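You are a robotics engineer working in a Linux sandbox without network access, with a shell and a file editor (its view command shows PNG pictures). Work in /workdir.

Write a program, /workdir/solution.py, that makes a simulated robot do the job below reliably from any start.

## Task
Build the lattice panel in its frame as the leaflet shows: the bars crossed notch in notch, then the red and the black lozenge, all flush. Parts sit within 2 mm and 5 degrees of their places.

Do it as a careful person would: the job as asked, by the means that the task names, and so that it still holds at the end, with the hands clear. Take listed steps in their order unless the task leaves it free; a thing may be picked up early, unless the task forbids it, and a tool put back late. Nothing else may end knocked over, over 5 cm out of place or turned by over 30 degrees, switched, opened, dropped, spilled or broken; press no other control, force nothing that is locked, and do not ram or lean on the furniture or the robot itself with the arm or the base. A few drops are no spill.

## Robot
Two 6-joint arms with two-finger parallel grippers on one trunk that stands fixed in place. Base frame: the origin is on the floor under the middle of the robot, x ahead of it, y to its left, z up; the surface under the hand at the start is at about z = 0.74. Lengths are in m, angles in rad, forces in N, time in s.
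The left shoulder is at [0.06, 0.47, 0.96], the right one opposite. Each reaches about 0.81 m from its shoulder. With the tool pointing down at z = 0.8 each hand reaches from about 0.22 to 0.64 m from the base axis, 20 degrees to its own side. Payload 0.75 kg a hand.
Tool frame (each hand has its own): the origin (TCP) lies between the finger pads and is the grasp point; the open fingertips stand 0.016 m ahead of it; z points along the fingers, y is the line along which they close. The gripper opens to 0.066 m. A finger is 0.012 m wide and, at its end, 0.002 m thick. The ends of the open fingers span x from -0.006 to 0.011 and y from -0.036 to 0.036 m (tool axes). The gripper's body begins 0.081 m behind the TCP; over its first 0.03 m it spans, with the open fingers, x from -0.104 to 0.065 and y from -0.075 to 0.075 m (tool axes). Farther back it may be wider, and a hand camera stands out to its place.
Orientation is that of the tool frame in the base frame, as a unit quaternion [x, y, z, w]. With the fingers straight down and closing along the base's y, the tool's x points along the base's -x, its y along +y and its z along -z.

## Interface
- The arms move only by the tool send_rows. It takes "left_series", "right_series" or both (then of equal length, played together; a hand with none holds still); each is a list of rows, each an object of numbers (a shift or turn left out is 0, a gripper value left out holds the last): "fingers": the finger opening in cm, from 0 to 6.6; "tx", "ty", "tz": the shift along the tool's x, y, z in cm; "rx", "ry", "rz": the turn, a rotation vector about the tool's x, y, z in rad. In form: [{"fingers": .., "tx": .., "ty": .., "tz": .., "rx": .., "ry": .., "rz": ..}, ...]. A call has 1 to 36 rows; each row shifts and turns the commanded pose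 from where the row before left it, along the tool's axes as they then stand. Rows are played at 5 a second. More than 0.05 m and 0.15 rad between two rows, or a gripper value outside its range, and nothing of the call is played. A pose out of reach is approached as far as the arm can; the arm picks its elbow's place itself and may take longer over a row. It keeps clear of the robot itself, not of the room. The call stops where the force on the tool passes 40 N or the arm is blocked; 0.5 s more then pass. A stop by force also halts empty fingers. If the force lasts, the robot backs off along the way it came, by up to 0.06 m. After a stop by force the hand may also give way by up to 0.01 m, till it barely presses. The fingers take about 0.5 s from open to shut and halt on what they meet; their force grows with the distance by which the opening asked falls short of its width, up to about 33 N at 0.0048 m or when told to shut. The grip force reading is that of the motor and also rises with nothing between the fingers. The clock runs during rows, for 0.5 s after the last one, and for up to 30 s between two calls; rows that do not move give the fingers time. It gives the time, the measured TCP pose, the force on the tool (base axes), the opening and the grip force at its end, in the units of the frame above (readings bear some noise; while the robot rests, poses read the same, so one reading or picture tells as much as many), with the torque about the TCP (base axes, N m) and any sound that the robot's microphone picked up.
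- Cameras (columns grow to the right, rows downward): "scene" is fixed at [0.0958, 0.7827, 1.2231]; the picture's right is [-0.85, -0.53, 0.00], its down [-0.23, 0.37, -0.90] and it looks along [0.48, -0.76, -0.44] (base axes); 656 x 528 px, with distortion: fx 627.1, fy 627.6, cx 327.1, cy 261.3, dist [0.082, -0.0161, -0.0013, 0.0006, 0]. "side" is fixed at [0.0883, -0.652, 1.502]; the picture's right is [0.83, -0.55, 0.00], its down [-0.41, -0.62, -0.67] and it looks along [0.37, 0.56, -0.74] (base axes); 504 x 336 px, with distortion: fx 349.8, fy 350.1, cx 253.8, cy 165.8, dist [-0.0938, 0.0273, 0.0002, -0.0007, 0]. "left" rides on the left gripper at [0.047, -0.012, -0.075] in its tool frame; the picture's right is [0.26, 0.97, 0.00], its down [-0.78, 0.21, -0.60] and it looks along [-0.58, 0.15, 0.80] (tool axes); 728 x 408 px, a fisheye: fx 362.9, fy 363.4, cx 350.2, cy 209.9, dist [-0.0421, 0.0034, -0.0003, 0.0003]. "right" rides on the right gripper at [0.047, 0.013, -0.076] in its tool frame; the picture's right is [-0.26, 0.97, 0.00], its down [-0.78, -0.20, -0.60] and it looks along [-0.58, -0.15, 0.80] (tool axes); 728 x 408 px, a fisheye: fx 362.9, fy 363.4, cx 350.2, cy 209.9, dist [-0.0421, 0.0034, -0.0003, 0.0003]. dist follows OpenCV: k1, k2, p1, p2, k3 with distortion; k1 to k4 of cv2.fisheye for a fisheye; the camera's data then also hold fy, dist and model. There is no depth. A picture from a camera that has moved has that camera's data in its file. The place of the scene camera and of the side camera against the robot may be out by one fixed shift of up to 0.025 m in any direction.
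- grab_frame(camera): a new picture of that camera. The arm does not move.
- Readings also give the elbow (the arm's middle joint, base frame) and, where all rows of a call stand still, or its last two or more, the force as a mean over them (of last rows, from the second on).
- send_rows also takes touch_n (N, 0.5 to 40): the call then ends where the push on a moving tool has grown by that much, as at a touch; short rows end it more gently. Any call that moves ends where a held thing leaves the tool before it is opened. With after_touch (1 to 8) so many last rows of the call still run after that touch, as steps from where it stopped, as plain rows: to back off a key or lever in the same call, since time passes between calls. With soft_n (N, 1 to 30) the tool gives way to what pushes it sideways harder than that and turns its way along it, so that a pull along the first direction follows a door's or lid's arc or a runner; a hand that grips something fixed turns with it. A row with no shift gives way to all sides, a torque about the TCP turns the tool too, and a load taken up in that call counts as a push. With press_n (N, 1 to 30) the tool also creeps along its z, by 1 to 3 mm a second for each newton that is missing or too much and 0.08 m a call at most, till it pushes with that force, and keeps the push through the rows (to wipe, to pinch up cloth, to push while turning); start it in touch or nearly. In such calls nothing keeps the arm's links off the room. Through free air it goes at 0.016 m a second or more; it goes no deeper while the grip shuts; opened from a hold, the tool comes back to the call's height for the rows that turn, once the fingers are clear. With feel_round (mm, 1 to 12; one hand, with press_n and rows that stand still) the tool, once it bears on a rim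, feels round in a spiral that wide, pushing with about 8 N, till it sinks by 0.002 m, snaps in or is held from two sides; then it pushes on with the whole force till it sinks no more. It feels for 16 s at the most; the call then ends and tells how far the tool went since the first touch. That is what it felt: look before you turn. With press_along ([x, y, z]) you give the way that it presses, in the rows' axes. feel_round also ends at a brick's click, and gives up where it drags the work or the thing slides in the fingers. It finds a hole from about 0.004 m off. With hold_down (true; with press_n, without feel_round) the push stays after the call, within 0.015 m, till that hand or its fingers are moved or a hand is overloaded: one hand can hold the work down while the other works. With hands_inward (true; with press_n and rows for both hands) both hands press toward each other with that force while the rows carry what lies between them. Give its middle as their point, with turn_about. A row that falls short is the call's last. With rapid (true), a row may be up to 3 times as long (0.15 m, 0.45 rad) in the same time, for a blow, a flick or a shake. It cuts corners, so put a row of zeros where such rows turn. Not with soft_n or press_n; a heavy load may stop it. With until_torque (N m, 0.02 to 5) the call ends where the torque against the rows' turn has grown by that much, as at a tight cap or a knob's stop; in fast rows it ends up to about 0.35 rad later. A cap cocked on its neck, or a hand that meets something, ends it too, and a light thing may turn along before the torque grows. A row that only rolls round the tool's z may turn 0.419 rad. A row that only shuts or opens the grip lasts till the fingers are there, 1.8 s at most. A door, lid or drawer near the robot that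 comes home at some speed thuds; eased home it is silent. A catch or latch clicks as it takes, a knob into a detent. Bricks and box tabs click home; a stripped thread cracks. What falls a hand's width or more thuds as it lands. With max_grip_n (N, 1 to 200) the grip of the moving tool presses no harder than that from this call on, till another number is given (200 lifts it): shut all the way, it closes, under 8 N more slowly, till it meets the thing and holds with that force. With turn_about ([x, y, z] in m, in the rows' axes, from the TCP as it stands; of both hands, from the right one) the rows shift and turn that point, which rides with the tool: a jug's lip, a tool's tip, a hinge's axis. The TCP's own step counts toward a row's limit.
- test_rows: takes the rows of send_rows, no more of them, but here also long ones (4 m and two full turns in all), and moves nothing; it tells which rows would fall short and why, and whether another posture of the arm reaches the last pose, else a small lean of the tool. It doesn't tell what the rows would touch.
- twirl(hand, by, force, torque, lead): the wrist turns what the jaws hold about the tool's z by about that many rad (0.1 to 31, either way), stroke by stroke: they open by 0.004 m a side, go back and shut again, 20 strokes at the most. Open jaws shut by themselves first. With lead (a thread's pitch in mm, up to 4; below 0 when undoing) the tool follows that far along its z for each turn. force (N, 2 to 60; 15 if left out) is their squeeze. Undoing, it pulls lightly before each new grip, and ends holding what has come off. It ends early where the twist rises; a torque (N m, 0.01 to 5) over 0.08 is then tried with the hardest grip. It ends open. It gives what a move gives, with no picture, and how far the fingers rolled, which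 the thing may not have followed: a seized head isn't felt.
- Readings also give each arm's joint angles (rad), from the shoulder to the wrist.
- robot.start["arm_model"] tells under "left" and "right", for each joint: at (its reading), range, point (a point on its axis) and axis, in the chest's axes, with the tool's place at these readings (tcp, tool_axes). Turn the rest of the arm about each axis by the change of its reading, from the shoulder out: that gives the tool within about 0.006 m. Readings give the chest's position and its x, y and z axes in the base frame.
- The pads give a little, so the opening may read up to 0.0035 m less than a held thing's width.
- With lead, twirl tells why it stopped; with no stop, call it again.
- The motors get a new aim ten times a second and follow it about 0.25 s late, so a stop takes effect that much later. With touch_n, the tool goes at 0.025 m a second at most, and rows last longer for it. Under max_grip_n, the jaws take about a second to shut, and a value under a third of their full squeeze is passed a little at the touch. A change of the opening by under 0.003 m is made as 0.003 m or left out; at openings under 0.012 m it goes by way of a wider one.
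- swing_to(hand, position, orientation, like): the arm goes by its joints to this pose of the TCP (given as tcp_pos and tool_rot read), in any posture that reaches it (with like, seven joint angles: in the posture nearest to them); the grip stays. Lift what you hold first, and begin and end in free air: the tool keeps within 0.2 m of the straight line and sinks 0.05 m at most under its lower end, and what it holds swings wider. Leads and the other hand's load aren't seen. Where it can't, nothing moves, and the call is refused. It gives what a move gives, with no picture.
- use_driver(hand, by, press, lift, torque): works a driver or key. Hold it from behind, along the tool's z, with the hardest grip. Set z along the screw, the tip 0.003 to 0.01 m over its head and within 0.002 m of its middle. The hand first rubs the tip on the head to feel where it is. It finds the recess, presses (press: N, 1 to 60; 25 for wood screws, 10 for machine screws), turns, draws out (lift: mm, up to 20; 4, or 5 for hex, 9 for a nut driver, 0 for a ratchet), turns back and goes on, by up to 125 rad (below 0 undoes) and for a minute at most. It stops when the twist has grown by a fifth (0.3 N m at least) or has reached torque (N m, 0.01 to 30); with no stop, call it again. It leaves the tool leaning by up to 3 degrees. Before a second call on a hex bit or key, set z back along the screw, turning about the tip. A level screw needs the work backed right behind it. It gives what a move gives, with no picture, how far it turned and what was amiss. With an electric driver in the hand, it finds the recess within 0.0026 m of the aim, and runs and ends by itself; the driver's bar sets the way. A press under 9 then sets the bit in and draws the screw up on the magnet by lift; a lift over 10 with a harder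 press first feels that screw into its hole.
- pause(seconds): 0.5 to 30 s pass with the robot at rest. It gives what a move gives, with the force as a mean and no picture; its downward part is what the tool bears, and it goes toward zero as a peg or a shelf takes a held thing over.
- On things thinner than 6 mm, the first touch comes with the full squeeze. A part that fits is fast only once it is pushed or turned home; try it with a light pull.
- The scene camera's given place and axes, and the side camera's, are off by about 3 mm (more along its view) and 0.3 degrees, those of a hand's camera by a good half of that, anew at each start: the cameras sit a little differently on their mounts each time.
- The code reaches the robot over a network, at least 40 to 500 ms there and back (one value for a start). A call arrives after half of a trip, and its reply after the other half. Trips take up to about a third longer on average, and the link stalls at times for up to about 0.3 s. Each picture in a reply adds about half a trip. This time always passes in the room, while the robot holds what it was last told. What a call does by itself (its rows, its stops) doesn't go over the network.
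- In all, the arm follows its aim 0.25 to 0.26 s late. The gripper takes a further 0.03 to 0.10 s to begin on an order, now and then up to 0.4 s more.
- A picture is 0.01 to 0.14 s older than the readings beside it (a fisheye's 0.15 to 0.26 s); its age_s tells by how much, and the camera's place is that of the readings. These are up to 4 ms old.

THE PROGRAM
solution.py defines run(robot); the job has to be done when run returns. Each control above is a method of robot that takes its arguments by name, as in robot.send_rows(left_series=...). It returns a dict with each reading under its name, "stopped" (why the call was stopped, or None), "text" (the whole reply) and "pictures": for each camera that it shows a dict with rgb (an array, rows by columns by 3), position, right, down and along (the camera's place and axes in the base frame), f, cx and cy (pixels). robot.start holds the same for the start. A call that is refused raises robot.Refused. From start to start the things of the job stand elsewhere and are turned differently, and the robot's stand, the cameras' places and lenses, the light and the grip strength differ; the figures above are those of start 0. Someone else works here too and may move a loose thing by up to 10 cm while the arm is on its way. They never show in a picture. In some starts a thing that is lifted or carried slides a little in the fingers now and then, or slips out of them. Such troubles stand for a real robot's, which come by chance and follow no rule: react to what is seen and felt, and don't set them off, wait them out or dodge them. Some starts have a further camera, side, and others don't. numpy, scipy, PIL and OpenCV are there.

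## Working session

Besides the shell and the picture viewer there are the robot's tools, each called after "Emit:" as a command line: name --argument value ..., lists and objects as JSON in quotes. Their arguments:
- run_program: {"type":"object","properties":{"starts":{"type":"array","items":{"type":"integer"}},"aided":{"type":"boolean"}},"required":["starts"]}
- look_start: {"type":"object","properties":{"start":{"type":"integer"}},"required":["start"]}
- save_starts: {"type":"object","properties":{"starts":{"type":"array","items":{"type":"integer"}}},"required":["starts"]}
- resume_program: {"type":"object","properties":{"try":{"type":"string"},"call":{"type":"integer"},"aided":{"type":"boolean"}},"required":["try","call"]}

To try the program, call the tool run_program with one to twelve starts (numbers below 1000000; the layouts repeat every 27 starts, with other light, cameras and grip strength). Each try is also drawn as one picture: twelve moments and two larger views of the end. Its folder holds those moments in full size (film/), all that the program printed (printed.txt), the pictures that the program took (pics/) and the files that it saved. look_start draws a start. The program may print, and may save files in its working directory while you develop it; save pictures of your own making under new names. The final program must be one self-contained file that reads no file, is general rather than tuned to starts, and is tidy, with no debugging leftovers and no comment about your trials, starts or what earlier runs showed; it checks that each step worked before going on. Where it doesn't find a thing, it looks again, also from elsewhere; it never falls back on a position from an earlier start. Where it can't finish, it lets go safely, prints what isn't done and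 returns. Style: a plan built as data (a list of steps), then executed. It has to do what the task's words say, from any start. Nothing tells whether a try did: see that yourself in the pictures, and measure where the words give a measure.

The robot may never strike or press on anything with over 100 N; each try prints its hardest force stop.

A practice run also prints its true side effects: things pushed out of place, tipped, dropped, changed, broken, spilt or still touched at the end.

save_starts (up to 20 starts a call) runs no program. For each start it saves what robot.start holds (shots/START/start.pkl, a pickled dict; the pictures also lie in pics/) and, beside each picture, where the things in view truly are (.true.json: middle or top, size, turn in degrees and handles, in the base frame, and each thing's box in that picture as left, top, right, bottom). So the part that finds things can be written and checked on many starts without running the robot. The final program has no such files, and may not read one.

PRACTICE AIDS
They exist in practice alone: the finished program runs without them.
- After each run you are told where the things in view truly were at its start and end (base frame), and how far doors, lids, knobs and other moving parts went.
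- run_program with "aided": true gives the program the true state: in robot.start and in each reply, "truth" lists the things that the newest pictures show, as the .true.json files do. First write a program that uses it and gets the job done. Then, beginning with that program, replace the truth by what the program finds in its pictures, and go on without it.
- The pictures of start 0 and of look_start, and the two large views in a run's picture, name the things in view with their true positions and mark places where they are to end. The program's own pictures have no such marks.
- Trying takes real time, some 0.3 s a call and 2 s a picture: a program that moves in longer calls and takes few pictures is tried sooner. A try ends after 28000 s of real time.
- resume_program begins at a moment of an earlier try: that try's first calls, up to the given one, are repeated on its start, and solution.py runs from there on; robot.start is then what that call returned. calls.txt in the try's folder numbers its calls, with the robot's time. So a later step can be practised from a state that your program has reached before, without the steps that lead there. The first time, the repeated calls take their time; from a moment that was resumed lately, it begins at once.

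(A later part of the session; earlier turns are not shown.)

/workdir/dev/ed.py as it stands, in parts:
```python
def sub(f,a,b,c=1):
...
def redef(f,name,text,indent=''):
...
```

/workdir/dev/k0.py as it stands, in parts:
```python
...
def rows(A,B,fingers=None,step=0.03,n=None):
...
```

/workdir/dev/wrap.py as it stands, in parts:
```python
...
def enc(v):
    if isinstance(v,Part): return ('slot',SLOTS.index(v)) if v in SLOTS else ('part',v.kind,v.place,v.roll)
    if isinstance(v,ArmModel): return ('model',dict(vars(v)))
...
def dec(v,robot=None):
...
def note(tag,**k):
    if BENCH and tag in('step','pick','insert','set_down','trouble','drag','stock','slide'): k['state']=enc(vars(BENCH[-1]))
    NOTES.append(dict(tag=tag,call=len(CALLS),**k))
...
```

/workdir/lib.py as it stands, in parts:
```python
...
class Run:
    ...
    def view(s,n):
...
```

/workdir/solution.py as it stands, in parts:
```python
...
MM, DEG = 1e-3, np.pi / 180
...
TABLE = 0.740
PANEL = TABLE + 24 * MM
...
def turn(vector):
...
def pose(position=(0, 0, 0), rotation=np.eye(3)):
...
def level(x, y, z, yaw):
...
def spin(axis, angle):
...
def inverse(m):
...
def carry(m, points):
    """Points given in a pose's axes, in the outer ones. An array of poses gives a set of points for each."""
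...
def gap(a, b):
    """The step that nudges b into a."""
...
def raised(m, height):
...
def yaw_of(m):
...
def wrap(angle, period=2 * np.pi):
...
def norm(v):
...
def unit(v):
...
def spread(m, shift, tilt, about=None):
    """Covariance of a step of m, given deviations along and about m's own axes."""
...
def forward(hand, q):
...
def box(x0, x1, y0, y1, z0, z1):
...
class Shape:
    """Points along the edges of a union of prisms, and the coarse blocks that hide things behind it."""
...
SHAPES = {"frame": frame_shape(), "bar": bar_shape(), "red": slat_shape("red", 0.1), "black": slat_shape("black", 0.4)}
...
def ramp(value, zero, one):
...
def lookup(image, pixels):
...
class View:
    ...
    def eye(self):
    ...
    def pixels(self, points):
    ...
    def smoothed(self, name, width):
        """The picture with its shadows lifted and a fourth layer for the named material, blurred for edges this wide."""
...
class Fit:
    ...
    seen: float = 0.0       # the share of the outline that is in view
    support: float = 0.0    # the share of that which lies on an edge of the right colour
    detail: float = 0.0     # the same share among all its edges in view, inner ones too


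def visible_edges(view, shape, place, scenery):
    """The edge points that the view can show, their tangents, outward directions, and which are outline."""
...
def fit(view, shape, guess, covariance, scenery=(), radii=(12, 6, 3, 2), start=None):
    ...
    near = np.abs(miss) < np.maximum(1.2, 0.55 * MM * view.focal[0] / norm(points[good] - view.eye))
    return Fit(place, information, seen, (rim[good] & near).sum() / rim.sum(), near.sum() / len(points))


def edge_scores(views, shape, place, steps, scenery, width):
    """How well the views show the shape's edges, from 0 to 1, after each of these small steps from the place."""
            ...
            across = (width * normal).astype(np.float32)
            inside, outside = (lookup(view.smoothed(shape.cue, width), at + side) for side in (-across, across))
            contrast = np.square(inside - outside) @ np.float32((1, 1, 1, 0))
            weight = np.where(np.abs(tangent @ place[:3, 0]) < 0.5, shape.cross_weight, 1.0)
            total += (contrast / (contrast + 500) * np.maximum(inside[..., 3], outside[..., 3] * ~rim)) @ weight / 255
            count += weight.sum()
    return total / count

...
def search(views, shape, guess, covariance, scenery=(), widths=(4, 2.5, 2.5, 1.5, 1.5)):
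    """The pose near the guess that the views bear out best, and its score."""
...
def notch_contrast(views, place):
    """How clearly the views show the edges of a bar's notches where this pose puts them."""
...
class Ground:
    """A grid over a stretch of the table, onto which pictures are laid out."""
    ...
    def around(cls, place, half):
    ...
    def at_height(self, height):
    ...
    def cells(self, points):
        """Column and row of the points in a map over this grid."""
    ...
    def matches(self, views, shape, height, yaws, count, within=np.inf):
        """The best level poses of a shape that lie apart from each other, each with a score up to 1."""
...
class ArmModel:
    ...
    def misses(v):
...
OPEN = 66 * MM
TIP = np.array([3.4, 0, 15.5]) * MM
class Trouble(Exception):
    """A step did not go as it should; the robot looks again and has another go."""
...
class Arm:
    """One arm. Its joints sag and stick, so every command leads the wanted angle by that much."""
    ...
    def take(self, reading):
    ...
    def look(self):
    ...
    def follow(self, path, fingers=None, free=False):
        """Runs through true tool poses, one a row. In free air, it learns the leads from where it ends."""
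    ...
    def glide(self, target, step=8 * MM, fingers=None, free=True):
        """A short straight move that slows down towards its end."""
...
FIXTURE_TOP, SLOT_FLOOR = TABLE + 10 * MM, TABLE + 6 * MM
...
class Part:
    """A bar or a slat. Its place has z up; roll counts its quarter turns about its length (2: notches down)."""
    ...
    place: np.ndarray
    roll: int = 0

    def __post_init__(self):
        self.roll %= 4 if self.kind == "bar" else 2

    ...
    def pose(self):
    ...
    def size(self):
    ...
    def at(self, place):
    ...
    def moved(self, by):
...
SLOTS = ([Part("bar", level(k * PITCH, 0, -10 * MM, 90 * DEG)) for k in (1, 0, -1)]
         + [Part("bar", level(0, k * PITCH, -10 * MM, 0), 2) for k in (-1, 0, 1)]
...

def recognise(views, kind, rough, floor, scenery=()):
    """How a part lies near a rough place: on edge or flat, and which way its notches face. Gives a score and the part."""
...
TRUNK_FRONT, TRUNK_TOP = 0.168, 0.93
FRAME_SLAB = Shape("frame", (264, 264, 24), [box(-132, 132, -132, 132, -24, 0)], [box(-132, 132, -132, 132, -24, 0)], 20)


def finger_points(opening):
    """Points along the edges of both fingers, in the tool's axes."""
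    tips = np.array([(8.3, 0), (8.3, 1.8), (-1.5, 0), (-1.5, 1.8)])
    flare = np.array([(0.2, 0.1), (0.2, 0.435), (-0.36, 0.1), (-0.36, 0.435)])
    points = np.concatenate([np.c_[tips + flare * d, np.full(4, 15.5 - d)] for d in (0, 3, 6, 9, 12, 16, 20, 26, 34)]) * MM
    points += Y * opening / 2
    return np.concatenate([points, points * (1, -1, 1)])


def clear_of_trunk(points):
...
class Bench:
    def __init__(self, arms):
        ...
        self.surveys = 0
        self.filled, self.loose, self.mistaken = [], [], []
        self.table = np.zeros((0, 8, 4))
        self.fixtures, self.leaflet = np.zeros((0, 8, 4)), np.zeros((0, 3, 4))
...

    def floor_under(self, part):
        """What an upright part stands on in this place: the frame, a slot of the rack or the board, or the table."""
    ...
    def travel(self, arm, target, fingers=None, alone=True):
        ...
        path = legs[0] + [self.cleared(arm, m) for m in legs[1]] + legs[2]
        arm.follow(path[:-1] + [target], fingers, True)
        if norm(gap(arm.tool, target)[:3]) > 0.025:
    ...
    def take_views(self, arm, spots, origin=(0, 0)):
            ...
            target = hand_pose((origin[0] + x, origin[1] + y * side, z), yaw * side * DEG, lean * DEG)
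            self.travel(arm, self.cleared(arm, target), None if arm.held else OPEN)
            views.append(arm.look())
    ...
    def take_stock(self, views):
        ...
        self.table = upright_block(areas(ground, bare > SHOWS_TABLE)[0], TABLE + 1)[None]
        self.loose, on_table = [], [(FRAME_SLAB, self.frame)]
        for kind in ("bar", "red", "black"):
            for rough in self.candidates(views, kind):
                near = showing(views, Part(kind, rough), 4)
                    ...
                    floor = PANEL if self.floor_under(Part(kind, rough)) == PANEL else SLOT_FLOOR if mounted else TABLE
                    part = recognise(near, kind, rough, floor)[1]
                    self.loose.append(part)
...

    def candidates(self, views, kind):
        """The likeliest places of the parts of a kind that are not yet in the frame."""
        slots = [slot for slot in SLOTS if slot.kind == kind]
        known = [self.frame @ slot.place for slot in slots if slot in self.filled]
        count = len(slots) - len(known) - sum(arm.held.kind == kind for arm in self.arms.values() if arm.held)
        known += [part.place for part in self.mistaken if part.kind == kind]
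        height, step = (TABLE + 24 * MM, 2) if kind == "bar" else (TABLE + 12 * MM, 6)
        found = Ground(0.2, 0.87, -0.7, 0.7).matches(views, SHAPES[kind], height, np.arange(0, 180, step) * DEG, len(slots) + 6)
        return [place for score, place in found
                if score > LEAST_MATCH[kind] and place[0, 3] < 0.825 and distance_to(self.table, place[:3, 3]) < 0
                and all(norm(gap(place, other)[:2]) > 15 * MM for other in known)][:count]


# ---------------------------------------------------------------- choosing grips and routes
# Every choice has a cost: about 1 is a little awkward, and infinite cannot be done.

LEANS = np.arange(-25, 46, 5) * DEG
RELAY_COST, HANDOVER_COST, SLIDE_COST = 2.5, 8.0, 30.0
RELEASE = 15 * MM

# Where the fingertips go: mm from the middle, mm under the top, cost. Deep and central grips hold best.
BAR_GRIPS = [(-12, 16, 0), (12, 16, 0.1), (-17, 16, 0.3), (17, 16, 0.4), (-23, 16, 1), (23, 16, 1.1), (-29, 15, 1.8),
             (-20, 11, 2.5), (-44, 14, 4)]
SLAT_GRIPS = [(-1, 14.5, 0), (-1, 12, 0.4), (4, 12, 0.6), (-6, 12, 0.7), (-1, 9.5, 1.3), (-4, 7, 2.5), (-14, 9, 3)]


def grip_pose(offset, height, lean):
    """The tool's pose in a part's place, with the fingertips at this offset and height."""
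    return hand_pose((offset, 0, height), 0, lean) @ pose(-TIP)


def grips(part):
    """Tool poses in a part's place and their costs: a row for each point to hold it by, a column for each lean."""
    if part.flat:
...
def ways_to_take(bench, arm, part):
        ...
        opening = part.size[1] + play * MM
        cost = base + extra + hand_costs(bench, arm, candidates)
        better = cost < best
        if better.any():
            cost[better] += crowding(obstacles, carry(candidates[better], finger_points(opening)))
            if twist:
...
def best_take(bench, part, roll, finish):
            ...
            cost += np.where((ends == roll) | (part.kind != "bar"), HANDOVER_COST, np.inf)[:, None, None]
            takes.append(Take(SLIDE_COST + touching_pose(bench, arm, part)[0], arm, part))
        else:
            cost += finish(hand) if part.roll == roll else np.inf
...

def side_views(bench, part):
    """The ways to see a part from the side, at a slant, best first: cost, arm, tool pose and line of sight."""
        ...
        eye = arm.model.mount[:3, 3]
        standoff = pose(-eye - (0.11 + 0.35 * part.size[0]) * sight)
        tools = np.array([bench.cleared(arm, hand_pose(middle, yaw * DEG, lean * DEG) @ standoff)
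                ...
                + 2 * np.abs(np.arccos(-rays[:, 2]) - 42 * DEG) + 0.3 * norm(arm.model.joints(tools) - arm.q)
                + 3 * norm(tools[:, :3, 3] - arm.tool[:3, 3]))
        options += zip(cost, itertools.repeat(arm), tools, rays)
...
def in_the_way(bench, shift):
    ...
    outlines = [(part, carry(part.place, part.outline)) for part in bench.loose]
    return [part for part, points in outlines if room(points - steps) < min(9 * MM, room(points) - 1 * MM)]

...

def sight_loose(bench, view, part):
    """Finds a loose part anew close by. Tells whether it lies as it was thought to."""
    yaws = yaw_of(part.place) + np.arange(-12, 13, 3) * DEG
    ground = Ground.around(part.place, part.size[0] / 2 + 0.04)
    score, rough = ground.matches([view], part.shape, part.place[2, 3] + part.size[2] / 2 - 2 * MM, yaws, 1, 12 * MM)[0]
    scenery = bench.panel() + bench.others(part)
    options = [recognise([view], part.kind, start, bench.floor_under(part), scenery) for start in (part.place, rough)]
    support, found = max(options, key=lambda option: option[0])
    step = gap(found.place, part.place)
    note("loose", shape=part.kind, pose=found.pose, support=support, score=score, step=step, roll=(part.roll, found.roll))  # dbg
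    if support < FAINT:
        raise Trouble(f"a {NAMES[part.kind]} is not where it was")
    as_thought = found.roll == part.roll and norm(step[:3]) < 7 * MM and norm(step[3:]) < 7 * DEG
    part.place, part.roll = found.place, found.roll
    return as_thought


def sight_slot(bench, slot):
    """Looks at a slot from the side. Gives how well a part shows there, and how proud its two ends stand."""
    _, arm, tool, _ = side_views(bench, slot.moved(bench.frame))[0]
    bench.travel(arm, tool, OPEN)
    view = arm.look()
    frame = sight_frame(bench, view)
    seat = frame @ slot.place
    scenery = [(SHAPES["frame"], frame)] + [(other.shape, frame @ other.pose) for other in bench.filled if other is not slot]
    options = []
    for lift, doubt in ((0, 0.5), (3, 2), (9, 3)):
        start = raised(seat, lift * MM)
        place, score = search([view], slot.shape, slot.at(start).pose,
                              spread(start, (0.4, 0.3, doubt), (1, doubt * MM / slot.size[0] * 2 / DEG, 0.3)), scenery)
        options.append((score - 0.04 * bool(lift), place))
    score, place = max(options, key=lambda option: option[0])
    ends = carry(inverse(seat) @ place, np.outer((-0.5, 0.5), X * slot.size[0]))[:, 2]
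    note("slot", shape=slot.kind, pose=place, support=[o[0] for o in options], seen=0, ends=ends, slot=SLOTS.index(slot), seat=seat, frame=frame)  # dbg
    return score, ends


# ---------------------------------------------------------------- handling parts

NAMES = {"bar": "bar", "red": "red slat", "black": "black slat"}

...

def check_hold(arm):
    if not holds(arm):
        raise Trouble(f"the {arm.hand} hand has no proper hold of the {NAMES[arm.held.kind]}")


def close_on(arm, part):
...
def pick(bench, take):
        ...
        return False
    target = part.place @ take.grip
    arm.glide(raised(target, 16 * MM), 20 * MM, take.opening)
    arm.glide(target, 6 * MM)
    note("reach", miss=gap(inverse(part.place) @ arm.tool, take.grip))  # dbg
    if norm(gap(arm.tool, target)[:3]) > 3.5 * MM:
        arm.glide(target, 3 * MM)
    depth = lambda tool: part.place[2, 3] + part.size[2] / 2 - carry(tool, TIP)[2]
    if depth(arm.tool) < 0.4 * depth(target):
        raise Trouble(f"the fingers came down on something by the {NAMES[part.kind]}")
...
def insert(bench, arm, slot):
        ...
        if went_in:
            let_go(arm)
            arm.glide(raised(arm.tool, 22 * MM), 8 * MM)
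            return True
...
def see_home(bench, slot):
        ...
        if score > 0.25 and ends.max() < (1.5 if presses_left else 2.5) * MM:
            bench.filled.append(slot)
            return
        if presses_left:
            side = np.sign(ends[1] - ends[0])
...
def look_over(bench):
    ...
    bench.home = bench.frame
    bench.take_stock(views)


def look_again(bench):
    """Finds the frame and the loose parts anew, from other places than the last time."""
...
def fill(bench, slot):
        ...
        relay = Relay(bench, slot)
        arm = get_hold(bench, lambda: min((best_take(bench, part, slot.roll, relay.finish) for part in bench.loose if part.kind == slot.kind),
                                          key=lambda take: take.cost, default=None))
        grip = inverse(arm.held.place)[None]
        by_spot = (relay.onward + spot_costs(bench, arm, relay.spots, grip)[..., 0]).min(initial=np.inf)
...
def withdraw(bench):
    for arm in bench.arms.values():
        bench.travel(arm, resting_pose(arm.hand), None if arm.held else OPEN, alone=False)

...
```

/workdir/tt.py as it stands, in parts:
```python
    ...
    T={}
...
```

```bash
cd /workdir; cp -r src /tmp/src_022; cat > dev/tmp.py <<'E'
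import sys;sys.path.insert(0,'dev')
from ed import *
# ---- vision
sub('b','''    support: float = 0.0    # the share of that which lies on an edge of the right colour
    detail: float = 0.0     # the same share among all its edges in view, inner ones too
''','''    support: float = 0.0    # the share of that which lies on an edge of the right colour
''')
sub('b',''', (rim[good] & near).sum() / rim.sum(), near.sum() / len(points))''',''', (rim[good] & near).sum() / rim.sum())''')
sub('b','''def edge_scores(''','''def edge_evidence(view, cue, width, inside, outside, rim):
    """How well the pixels just inside and outside each edge point bear out an edge of that material, from 0 to 1."""
    inside, outside = (lookup(view.smoothed(cue, width), pixels) for pixels in (inside, outside))
    contrast = np.square(inside - outside) @ np.float32((1, 1, 1, 0))
    return contrast / (contrast + 500) * np.maximum(inside[..., 3], outside[..., 3] * ~rim) / 255


def edge_scores(''')
sub('b','''            inside, outside = (lookup(view.smoothed(shape.cue, width), at + side) for side in (-across, across))
            contrast = np.square(inside - outside) @ np.float32((1, 1, 1, 0))
''','')
sub('b','''            total += (contrast / (contrast + 500) * np.maximum(inside[..., 3], outside[..., 3] * ~rim)) @ weight / 255
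''','''            total += edge_evidence(view, shape.cue, width, at - across, at + across, rim) @ weight
''')
sub('b','''DRAWS = ''','''def unexplained(view, scenery):
    """A mask of the pixels that lie on no edge of the known things."""
    mask = view.clear.copy()
    for shape, place in scenery:
        points, tangent = visible_edges(view, shape, place, scenery)[:2]
        ends = view.pixels(points[:, None] + tangent[:, None] * [[-2 * MM], [2 * MM]])
        cv2.polylines(mask, list(ends.round().astype(np.int32)), False, 0, 4)
    return mask


def rough_scores(view, mask, shape, places):
    """How well the view shows the shape's edges at each of many places that are turned much alike."""
    typical = pose(places[:, :3, 3].mean(0), places[places[:, 2, :].dot(places[:, 2, :].mean(0)).argmax(), :3, :3])
    points, _, outward, rim, _ = visible_edges(view, shape, typical, ())
    if not len(points):
        return 0
    some = slice(None, None, 1 + len(points) // 60)
    inside, outside = (view.pixels(carry(places, carry(inverse(typical), (points + side * MM * outward)[some]))) for side in (-1.8, 1.8))
    return (edge_evidence(view, shape.cue, 3, inside, outside, rim[some]) * lookup(mask, (inside + outside) / 2)).mean(1)


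DRAWS = ''')
# ---- scene
sub('d','''    roll: int = 0

    def __post''','''    roll: int = 0
    traced: bool = False    # it went astray, and close looks from several sides have found it

    def __post''')
redef('d','recognise','''
def level_guesses(kind, rough, floor):
    """The ways a part can lie level on this floor. Only one that stands on edge goes into a fixture's slot."""
    guesses = [Part(kind, rough, roll) for roll in range(4 if kind == "bar" else 2)]
    return [part.at(level(*rough[:2, 3], (FIXTURE_TOP if part.flat and floor == SLOT_FLOOR else floor) + part.size[2] / 2, yaw_of(rough)))
            for part in guesses]


def recognise(views, guesses, scenery=(), shift=(4, 3, 0.5), tilt=(0.3, 0.2)):
    """The score and the part that the views bear out best, near one of the guesses; each of them has another roll."""
    options = {}
    for guess in guesses:
        part = guess.at(guess.place)
        doubt = spread(part.place, shift, (*tilt, 1 if part.kind == "bar" else 3))
        part.pose, score = search(views, part.shape, part.pose, doubt, scenery)
        options[part.roll] = score, part
    note("options", scores=[o[0] for o in options.values()])  # dbg
    on_fixture = lambda part: abs(part.place[2, 3] - part.size[2] / 2 - FIXTURE_TOP) < 2 * MM
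    score, part = max(options.values(), key=lambda option: option[0] - option[1].flat * (0.1 if on_fixture(option[1]) else 0.03))
    if 0 in options and 2 in options and not part.flat:
        up, down = (notch_contrast(views, options[roll][1].pose) for roll in (0, 2))
        score, part = options[0 if up > 1.4 * down else 2]
    return score, part


def relief(ground, blocks, margin):
    """The height of the highest block within the margin of each spot."""
    heights = np.full(ground.points.shape[:2], TABLE, np.float32)
    for planes in blocks:
        top = planes[planes[:, 2].argmax()]
        near = distance_to([planes[np.abs(planes[:, 2]) < 0.7]], ground.at_height(PANEL)) < margin
        heights = np.maximum(heights, near * ((top[3] - ground.points @ top[:2]) / top[2]).astype(np.float32))
    return heights


def resting_places(ground, heights, part, middles, yaw):
    """The places in which a part comes to rest on this relief, with its middle over these spots."""
    along = np.linspace(-0.5, 0.5, 1 + int(part.size[0] / (7 * MM)))
    places = np.repeat(spin(Z, yaw)[None], len(middles), 0)
    places[:, :2, 3] = middles
    under = lookup(heights, ground.cells(carry(places, np.outer(along, X * part.size[0]))))
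    rises = np.arange(-30, 31, 2.5) * MM
    lowest = (under[:, None] - np.outer(rises, along)).max(2)
    best = (lowest + 0.01 * np.abs(rises)).argmin(1)
    places = places @ np.array([spin(Y, -np.arctan(rise / part.size[0])) for rise in rises])[best]
    places[:, 2, 3] = lowest[np.arange(len(best)), best] + part.size[2] / 2 / places[:, 2, 2]
    return places
''')
# ---- bench
redef('e','finger_points','''
def finger_points(opening):
    """Points on both fingers in the tool's axes: across their outer faces and along their inner edges."""
    front, back = np.array([(8.3, 0.2), (-1.5, -0.36)])
    sections = [(front + (back - front) * t, (1.8, 0.435)) for t in (0, 0.25, 0.5, 0.75, 1)] + [(front, (0, 0.1)), (back, (0, 0.1))]
    points = np.array([(x[0] + x[1] * d, y[0] + y[1] * d, 15.5 - d) for x, y in sections for d in (0, 3, 6, 9, 12, 16, 20, 26, 34)])
    points = points * MM + Y * opening / 2
    return np.concatenate([points, points * (1, -1, 1)])
''')
sub('e','''FRAME_SLAB = Shape("frame", (264, 264, 24), [box(-132, 132, -132, 132, -24, 0)], [box(-132, 132, -132, 132, -24, 0)], 20)
''','''FRAME_SLAB, FRAME_FLOOR = (Shape("frame", (264, 264, 24), [slab], [slab], 20)
                           for slab in (box(-132, 132, -132, 132, -24, top) for top in (0, -20)))
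''')
sub('e','''        self.filled, self.loose, self.mistaken = [], [], []
''','''        self.filled, self.loose = [], []
        self.astray = []    # parts that are not where they were, with their last known places
        self.misses = []    # tool poses in which a grip failed
''')
sub('e','''    def floor_under(self, part):''','''    def lacking(self, kind):
        """How many parts of a kind are neither in the frame, nor in a hand, nor known to lie about."""
        known = self.filled + self.loose + [arm.held for arm in self.arms.values() if arm.held]
        return sum(slot.kind == kind for slot in SLOTS) - sum(part.kind == kind for part in known)

    def floor_under(self, part):''')
sub('e','''        arm.follow(path[:-1] + [target], fingers, True)''','''        arm.follow(path[:-1] + [target], None if arm.held else fingers, True)''')
sub('e','''self.cleared(arm, target), None if arm.held else OPEN)''','''self.cleared(arm, target), OPEN)''')
sub('z','''None if arm.held else OPEN, alone=False)''','''OPEN, alone=False)''')
sub('e','''        self.loose, on_table = [], [(FRAME_SLAB, self.frame)]
''','''        self.loose = [part for part in self.loose if part.traced]
        on_table = [(FRAME_SLAB, self.frame)] + self.others()
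''')
sub('e','''recognise(near, kind, rough, floor)[1]''','''recognise(near, level_guesses(kind, rough, floor))[1]''')
redef('e','candidates','''
    def candidates(self, views, kind):
        """The likeliest places of the parts of a kind that are lacking; last come those where one was looked for in vain."""
        known = [part.place for part in self.loose + [slot.moved(self.frame) for slot in self.filled] if part.kind == kind]
        apart = lambda place, others: all(norm(gap(place, other)[:2]) > 15 * MM for other in others)
        height, step = (TABLE + 24 * MM, 2) if kind == "bar" else (TABLE + 12 * MM, 6)
        found = Ground(0.2, 0.87, -0.7, 0.7).matches(views, SHAPES[kind], height, np.arange(0, 180, step) * DEG, 14)
        found = [place for score, place in found if score > LEAST_MATCH[kind] and place[0, 3] < 0.825
                 and distance_to(self.table, place[:3, 3]) < 0 and apart(place, known)]
        return sorted(found, key=lambda place: not apart(place, [part.place for part in self.astray]))[:self.lacking(kind)]

    def stray_guesses(self, views, lost, radius, count=5):
        """The ways of lying within the radius that best explain what the views show besides the known things."""
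        ground = Ground.around(lost.place, 1.5 * radius + lost.size[0] / 2)
        blocks = np.concatenate([self.obstacles(), blocks_of([(FRAME_FLOOR, self.frame)])])
        masks = [unexplained(view, self.panel() + self.others()) for view in views]
        yaw_step, along_step = (1.5 * DEG, 9 * MM) if lost.kind == "bar" else (5 * DEG, 4.5 * MM)
        offsets = np.array(list(itertools.product(np.arange(-radius, radius, along_step), np.arange(-radius, radius, 2.5 * MM))))
        offsets, guesses = offsets[norm(offsets) < radius], []
        for part in (Part(lost.kind, lost.place, roll) for roll in (0, 1)):
            heights, options = relief(ground, blocks, part.size[1] / 2 - 1 * MM), []
            for yaw in np.arange(0, np.pi, yaw_step):
                places = resting_places(ground, heights, part, lost.place[:2, 3] + offsets @ turn(-Z * yaw)[:2, :2], yaw)
                poses = places @ part.at(np.eye(4)).pose
                scores = sum(rough_scores(view, mask, part.shape, poses) for view, mask in zip(views, masks))
                options += [(scores[k], places[k]) for k in np.argsort(-scores)[:3]]
            places = []
            for _, place in sorted(options, key=lambda option: -option[0]):
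                if all(norm(gap(place, other) * (1, 1, 1, 0, 0, part.size[0] / 2)) > 6 * MM for other in places):
                    places.append(place)
            guesses += [part.at(place) for place in places[:count]]
        return guesses
''','    ')
# ---- routes
sub('f','''        cost = base + extra + hand_costs(bench, arm, candidates)
''','''        cost = base + extra + hand_costs(bench, arm, candidates)
        for miss in bench.misses:
            cost += 4 * ramp(norm(carry(candidates, [TIP, -0.05 * Z]) - carry(miss, [TIP, -0.05 * Z])).max(-1), 12 * MM, 4 * MM)
''')
sub('f','''def side_views(bench, part):''','''def side_views(bench, part, distance):''')
sub('f','''(0.11 + 0.35 * part.size[0]) * sight''','''(distance + 0.35 * part.size[0]) * sight''')
sub('f','''                + 3 * norm(tools[:, :3, 3] - arm.tool[:3, 3]))''','''                + 3 * norm(tools[:, :3, 3] - arm.tool[:3, 3]) + 10 * bool(arm.held))''')
sub('f','''            takes.append(Take(SLIDE_COST + touching_pose(bench, arm, part)[0], arm, part))
''','''            if bench.floor_under(part) == TABLE:
                takes.append(Take(SLIDE_COST + touching_pose(bench, arm, part)[0], arm, part))
''')
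# ---- skills
sub('g','side_views(bench, slot.moved(bench.frame))[0]','side_views(bench, slot.moved(bench.frame), 0.11)[0]')
redef('g','sight_loose','''
def sight_loose(bench, view, part):
    """Finds a loose part anew close by. Tells whether it lies as it was thought to."""
    scenery = bench.panel() + bench.others(part)
    if part.traced:
        support, found = recognise([view], [part], scenery, (2, 2, 0.5))
        least = 0.6 * FAINT
    else:
        yaws = yaw_of(part.place) + np.arange(-12, 13, 3) * DEG
        ground = Ground.around(part.place, part.size[0] / 2 + 0.04)
        rough = ground.matches([view], part.shape, part.place[2, 3] + part.size[2] / 2 - 2 * MM, yaws, 1, 12 * MM)[0][1]
        options = [recognise([view], level_guesses(part.kind, start, bench.floor_under(part)), scenery) for start in (part.place, rough)]
        support, found = max(options, key=lambda option: option[0])
        least = FAINT if found.roll == part.roll else PLAIN
    step = gap(found.place, part.place)
    note("loose", shape=part.kind, pose=found.pose, support=support, score=0, step=step, roll=(part.roll, found.roll))  # dbg
    if support < least:
        bench.loose.remove(part)
        bench.astray.append(part)
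        raise Trouble(f"a {NAMES[part.kind]} is not where it was")
    as_thought = found.roll == part.roll and norm(step[:3]) < 7 * MM and norm(step[3:]) < 7 * DEG
    part.place, part.roll = found.place, found.roll
    return as_thought


def views_round(bench, part, count):
    """Pictures of a part's place from sides that differ."""
    views, rays = [], [turn(Z * 2.4 * bench.surveys) @ unit(X - Z)]
    for _ in range(count):
        _, arm, tool, ray = min(side_views(bench, part, 0.18), key=lambda option: option[0] + 9 * ramp(rays @ option[3], 0.75, 1).sum())
        bench.travel(arm, tool, OPEN)
        views.append(arm.look())
        rays.append(ray)
    return views


def find_stray(bench, views, lost):
    """The score and the part that lies near a lost one's place: on whatever is there, or in a slot."""
    guesses = bench.stray_guesses(views, lost, 0.09)
    guesses += [slot.moved(raised(bench.frame, lift * MM)) for slot in SLOTS for lift in (1, 8) if slot.kind == lost.kind
                and slot not in bench.filled and norm(gap(bench.frame @ slot.place, lost.place)[:2]) < 0.04]
    scenery = bench.panel() + bench.others()
    tilt = (10, 2 if lost.kind == "bar" else 7)
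    options = [recognise(views, [guess], scenery, (4, 2, 2.5), tilt) for guess in guesses]
    part = max(options, key=lambda option: option[0])[1]
    note("strays", options=[(score, p.place, p.roll) for score, p in options])  # dbg
    rolls = {Part(part.kind, part.place, part.roll + half).roll for half in (0, 2)}
    return recognise(views, [Part(part.kind, part.place, roll) for roll in rolls], scenery, (3, 1, 1), (4, tilt[1] / 3))


def trace(bench, lost):
    """Looks for a part that went astray, and notes it as loose if it shows."""
    note("trace", kind=lost.kind, place=lost.place)  # dbg
    score, part = find_stray(bench, views_round(bench, lost.at(level(*lost.place[:2, 3], PANEL, yaw_of(lost.place))), 4), lost)
    note("traced", shape=part.kind, pose=part.pose, support=score, roll=part.roll)  # dbg
    if score > FAINT:
        part.traced = True
        bench.loose.append(part)
''')
sub('g','''    target = part.place @ take.grip
    arm.glide(raised(target, 16 * MM), 20 * MM, take.opening)
''','''    target = part.place @ take.grip
    bench.misses.append(target)
    arm.glide(raised(target, 16 * MM), 20 * MM, take.opening)
''')
sub('g','''    check_hold(arm)
    sight_held(arm, arm.look())
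    return True
''','''    check_hold(arm)
    bench.misses.pop()
    sight_held(arm, arm.look())
    return True
''')
sub('g','''    depth = lambda tool: part.place[2, 3] + part.size[2] / 2 - carry(tool, TIP)[2]
''','''    depth = lambda tool: part.size[2] / 2 - carry(inverse(part.place) @ tool, TIP)[2]
''')
sub('g','''            let_go(arm)
            arm.glide(raised(arm.tool, 22''','''            bench.astray.append(let_go(arm))
            arm.glide(raised(arm.tool, 22''')
sub('g','''            bench.filled.append(slot)
''','''            bench.filled.append(slot)
            bench.astray.pop()
''')
# ---- main
sub('z','''    bench.take_stock(views)


def get_hold''','''    for lost in bench.astray:
        if bench.lacking(lost.kind) > 0:
            trace(bench, lost)
    bench.take_stock(views)
    bench.astray = [lost for lost in bench.astray if bench.lacking(lost.kind) > 0]


def get_hold''')
sub('z','''        arm = get_hold(bench, lambda: min((best_take(bench, part, slot.roll, relay.finish) for part in bench.loose if part.kind == slot.kind),
                                          key=lambda take: take.cost, default=None))
''','''        parts = [part for part in bench.loose if part.kind == slot.kind and (part.flat or part.roll == slot.roll)]
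        parts = [part for part in parts if part.traced or bench.floor_under(part) == PANEL] or parts
        arm = get_hold(bench, lambda: min((best_take(bench, part, slot.roll, relay.finish) for part in parts),
                                          key=lambda take: take.cost, default=None))
''')
sub('z','''        if not holds(arm):
            arm.held = None
''','''        if not holds(arm):
            bench.astray += [arm.held.moved(arm.tool)] if arm.held else []
            arm.held = None
''')
sub('z','tries=5','tries=7')
sub('f','''    return [part for part, points in outlines if room(points - steps) < min(9 * MM, room(points) - 1 * MM)]''',
'''    return [part for part, points in outlines if room(points) < -3 * MM or room(points - steps) < min(9 * MM, room(points) - 1 * MM)]''')
E
python3 dev/tmp.py
sed -i "s/else ('part',v.kind,v.place,v.roll)/else ('part',v.kind,v.place,v.roll,v.traced)/; s/'stock','slide')/'stock','slide','trace')/" dev/wrap.py
cat > dev/drops.py <<'E'

# injected drops: the fingers let go somewhere along a carry
import os as _os
_rng=np.random.default_rng(int(abs(np.random.default_rng().normal())*1e6))
DROPS=[0];_send=Arm.send;_travel=Bench.travel;_work=work_in;ARMED=[0]
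def _s(self,rows,fingers=None):
    if ARMED[0] and self.held is not None and holds(self) and len(rows)>2:
        ARMED[0]=0;DROPS[0]+=1;k=len(rows)-1 if _rng.random()<.3 else int(len(rows)*_rng.uniform(.2,1))
        _send(self,rows[:k]+[dict(rows[k],fingers=self.opening*100+.6)]+[{}]);_send(self,[{},{}],0);self.aim=forward(self.hand,self.q)
        note('dropped',kind=self.held.kind,place=self.tool@self.held.place)
        raise Trouble('injected drop')
    _send(self,rows,fingers)
Arm.send=_s
def _t(self,arm,*a,**k):
    if arm.held is not None and not arm.held.flat and LAST[0]!=len(self.filled) and _rng.random()<P_DROP[arm.held.kind]: ARMED[0]=1;LAST[0]=len(self.filled)
    _travel(self,arm,*a,**k);ARMED[0]=0
LAST=[-1];P_DROP={'bar':.35,'red':.3,'black':.25}
Bench.travel=_t
E
cat src/[a-z]_*.py dev/wrap.py dev/drops.py > solution.py; python3 -m pyflakes solution.py 2>&1 | head; 
cat > dev/tmp.py <<'E'
from lib import *
exec(open('dev/wrap.py').read().split('def note(')[0])
R=Run('022_start4')
st=[k for k in R.notes if 'state' in k and k['call']<413][-1]
b=Bench({});b.__dict__.update(dec(st['state']))
v=R.view(413);part=min(b.loose,key=lambda p:norm(p.place[:3,3]-st['place'][:3,3]))
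print(part.place[:3,3],yaw_of(part.place)/DEG)
t=time.time()
try: sight_loose(b,v,part)
except Trouble as e: print(e)
V=showing([R.view(n) for n in R.shots if 413<n<455],part,3)+[v]
t=time.time();s,p=find_stray(b,V,part);print(s,p.place[:3,3],yaw_of(p.place)/DEG,p.roll,p.place[2,:3],time.time()-t)
for k in range(3):
    b.surveys=k;rays=[turn(Z * 2.4 * b.surveys) @ unit(X - Z)]
    for _ in range(4):
        c,arm,tool,ray=min(side_views(b, part, 0.18), key=lambda option: option[0] + 9 * ramp(rays @ option[3], 0.75, 1).sum());rays.append(ray);print(arm.hand[0],'%.1f'%c,ray,end=' ')
    print()
E
./r dev/tmp.py
```

```text
python3.13: No module named pyflakes
[ 0.32 -0.44  0.75] 140.06506918364266
a black slat is not where it was
0.6055109343860896 [ 0.32 -0.44  0.75] 141.95570696896408 0 [0.01 0.05 1.  ] 8.32628059387207
r 3.4 [ 0.  -0.6 -0.8] r 3.4 [ 0.06  0.11 -0.99] r 3.9 [ 0.32  0.7  -0.63] r 3.7 [ 0.   -0.79 -0.62] 
r 2.8 [ 0.43  0.43 -0.8 ] r 3.4 [ 0.  -0.6 -0.8] r 3.3 [ 0.09  0.09 -0.99] r 4.1 [ 0.2   0.76 -0.62] 
r 2.8 [ 0.43  0.43 -0.8 ] r 4.4 [ 0.   -0.12 -0.99] r 4.9 [ 0.    0.79 -0.62] r 5.0 [ 0.54 -0.16 -0.82] 
```

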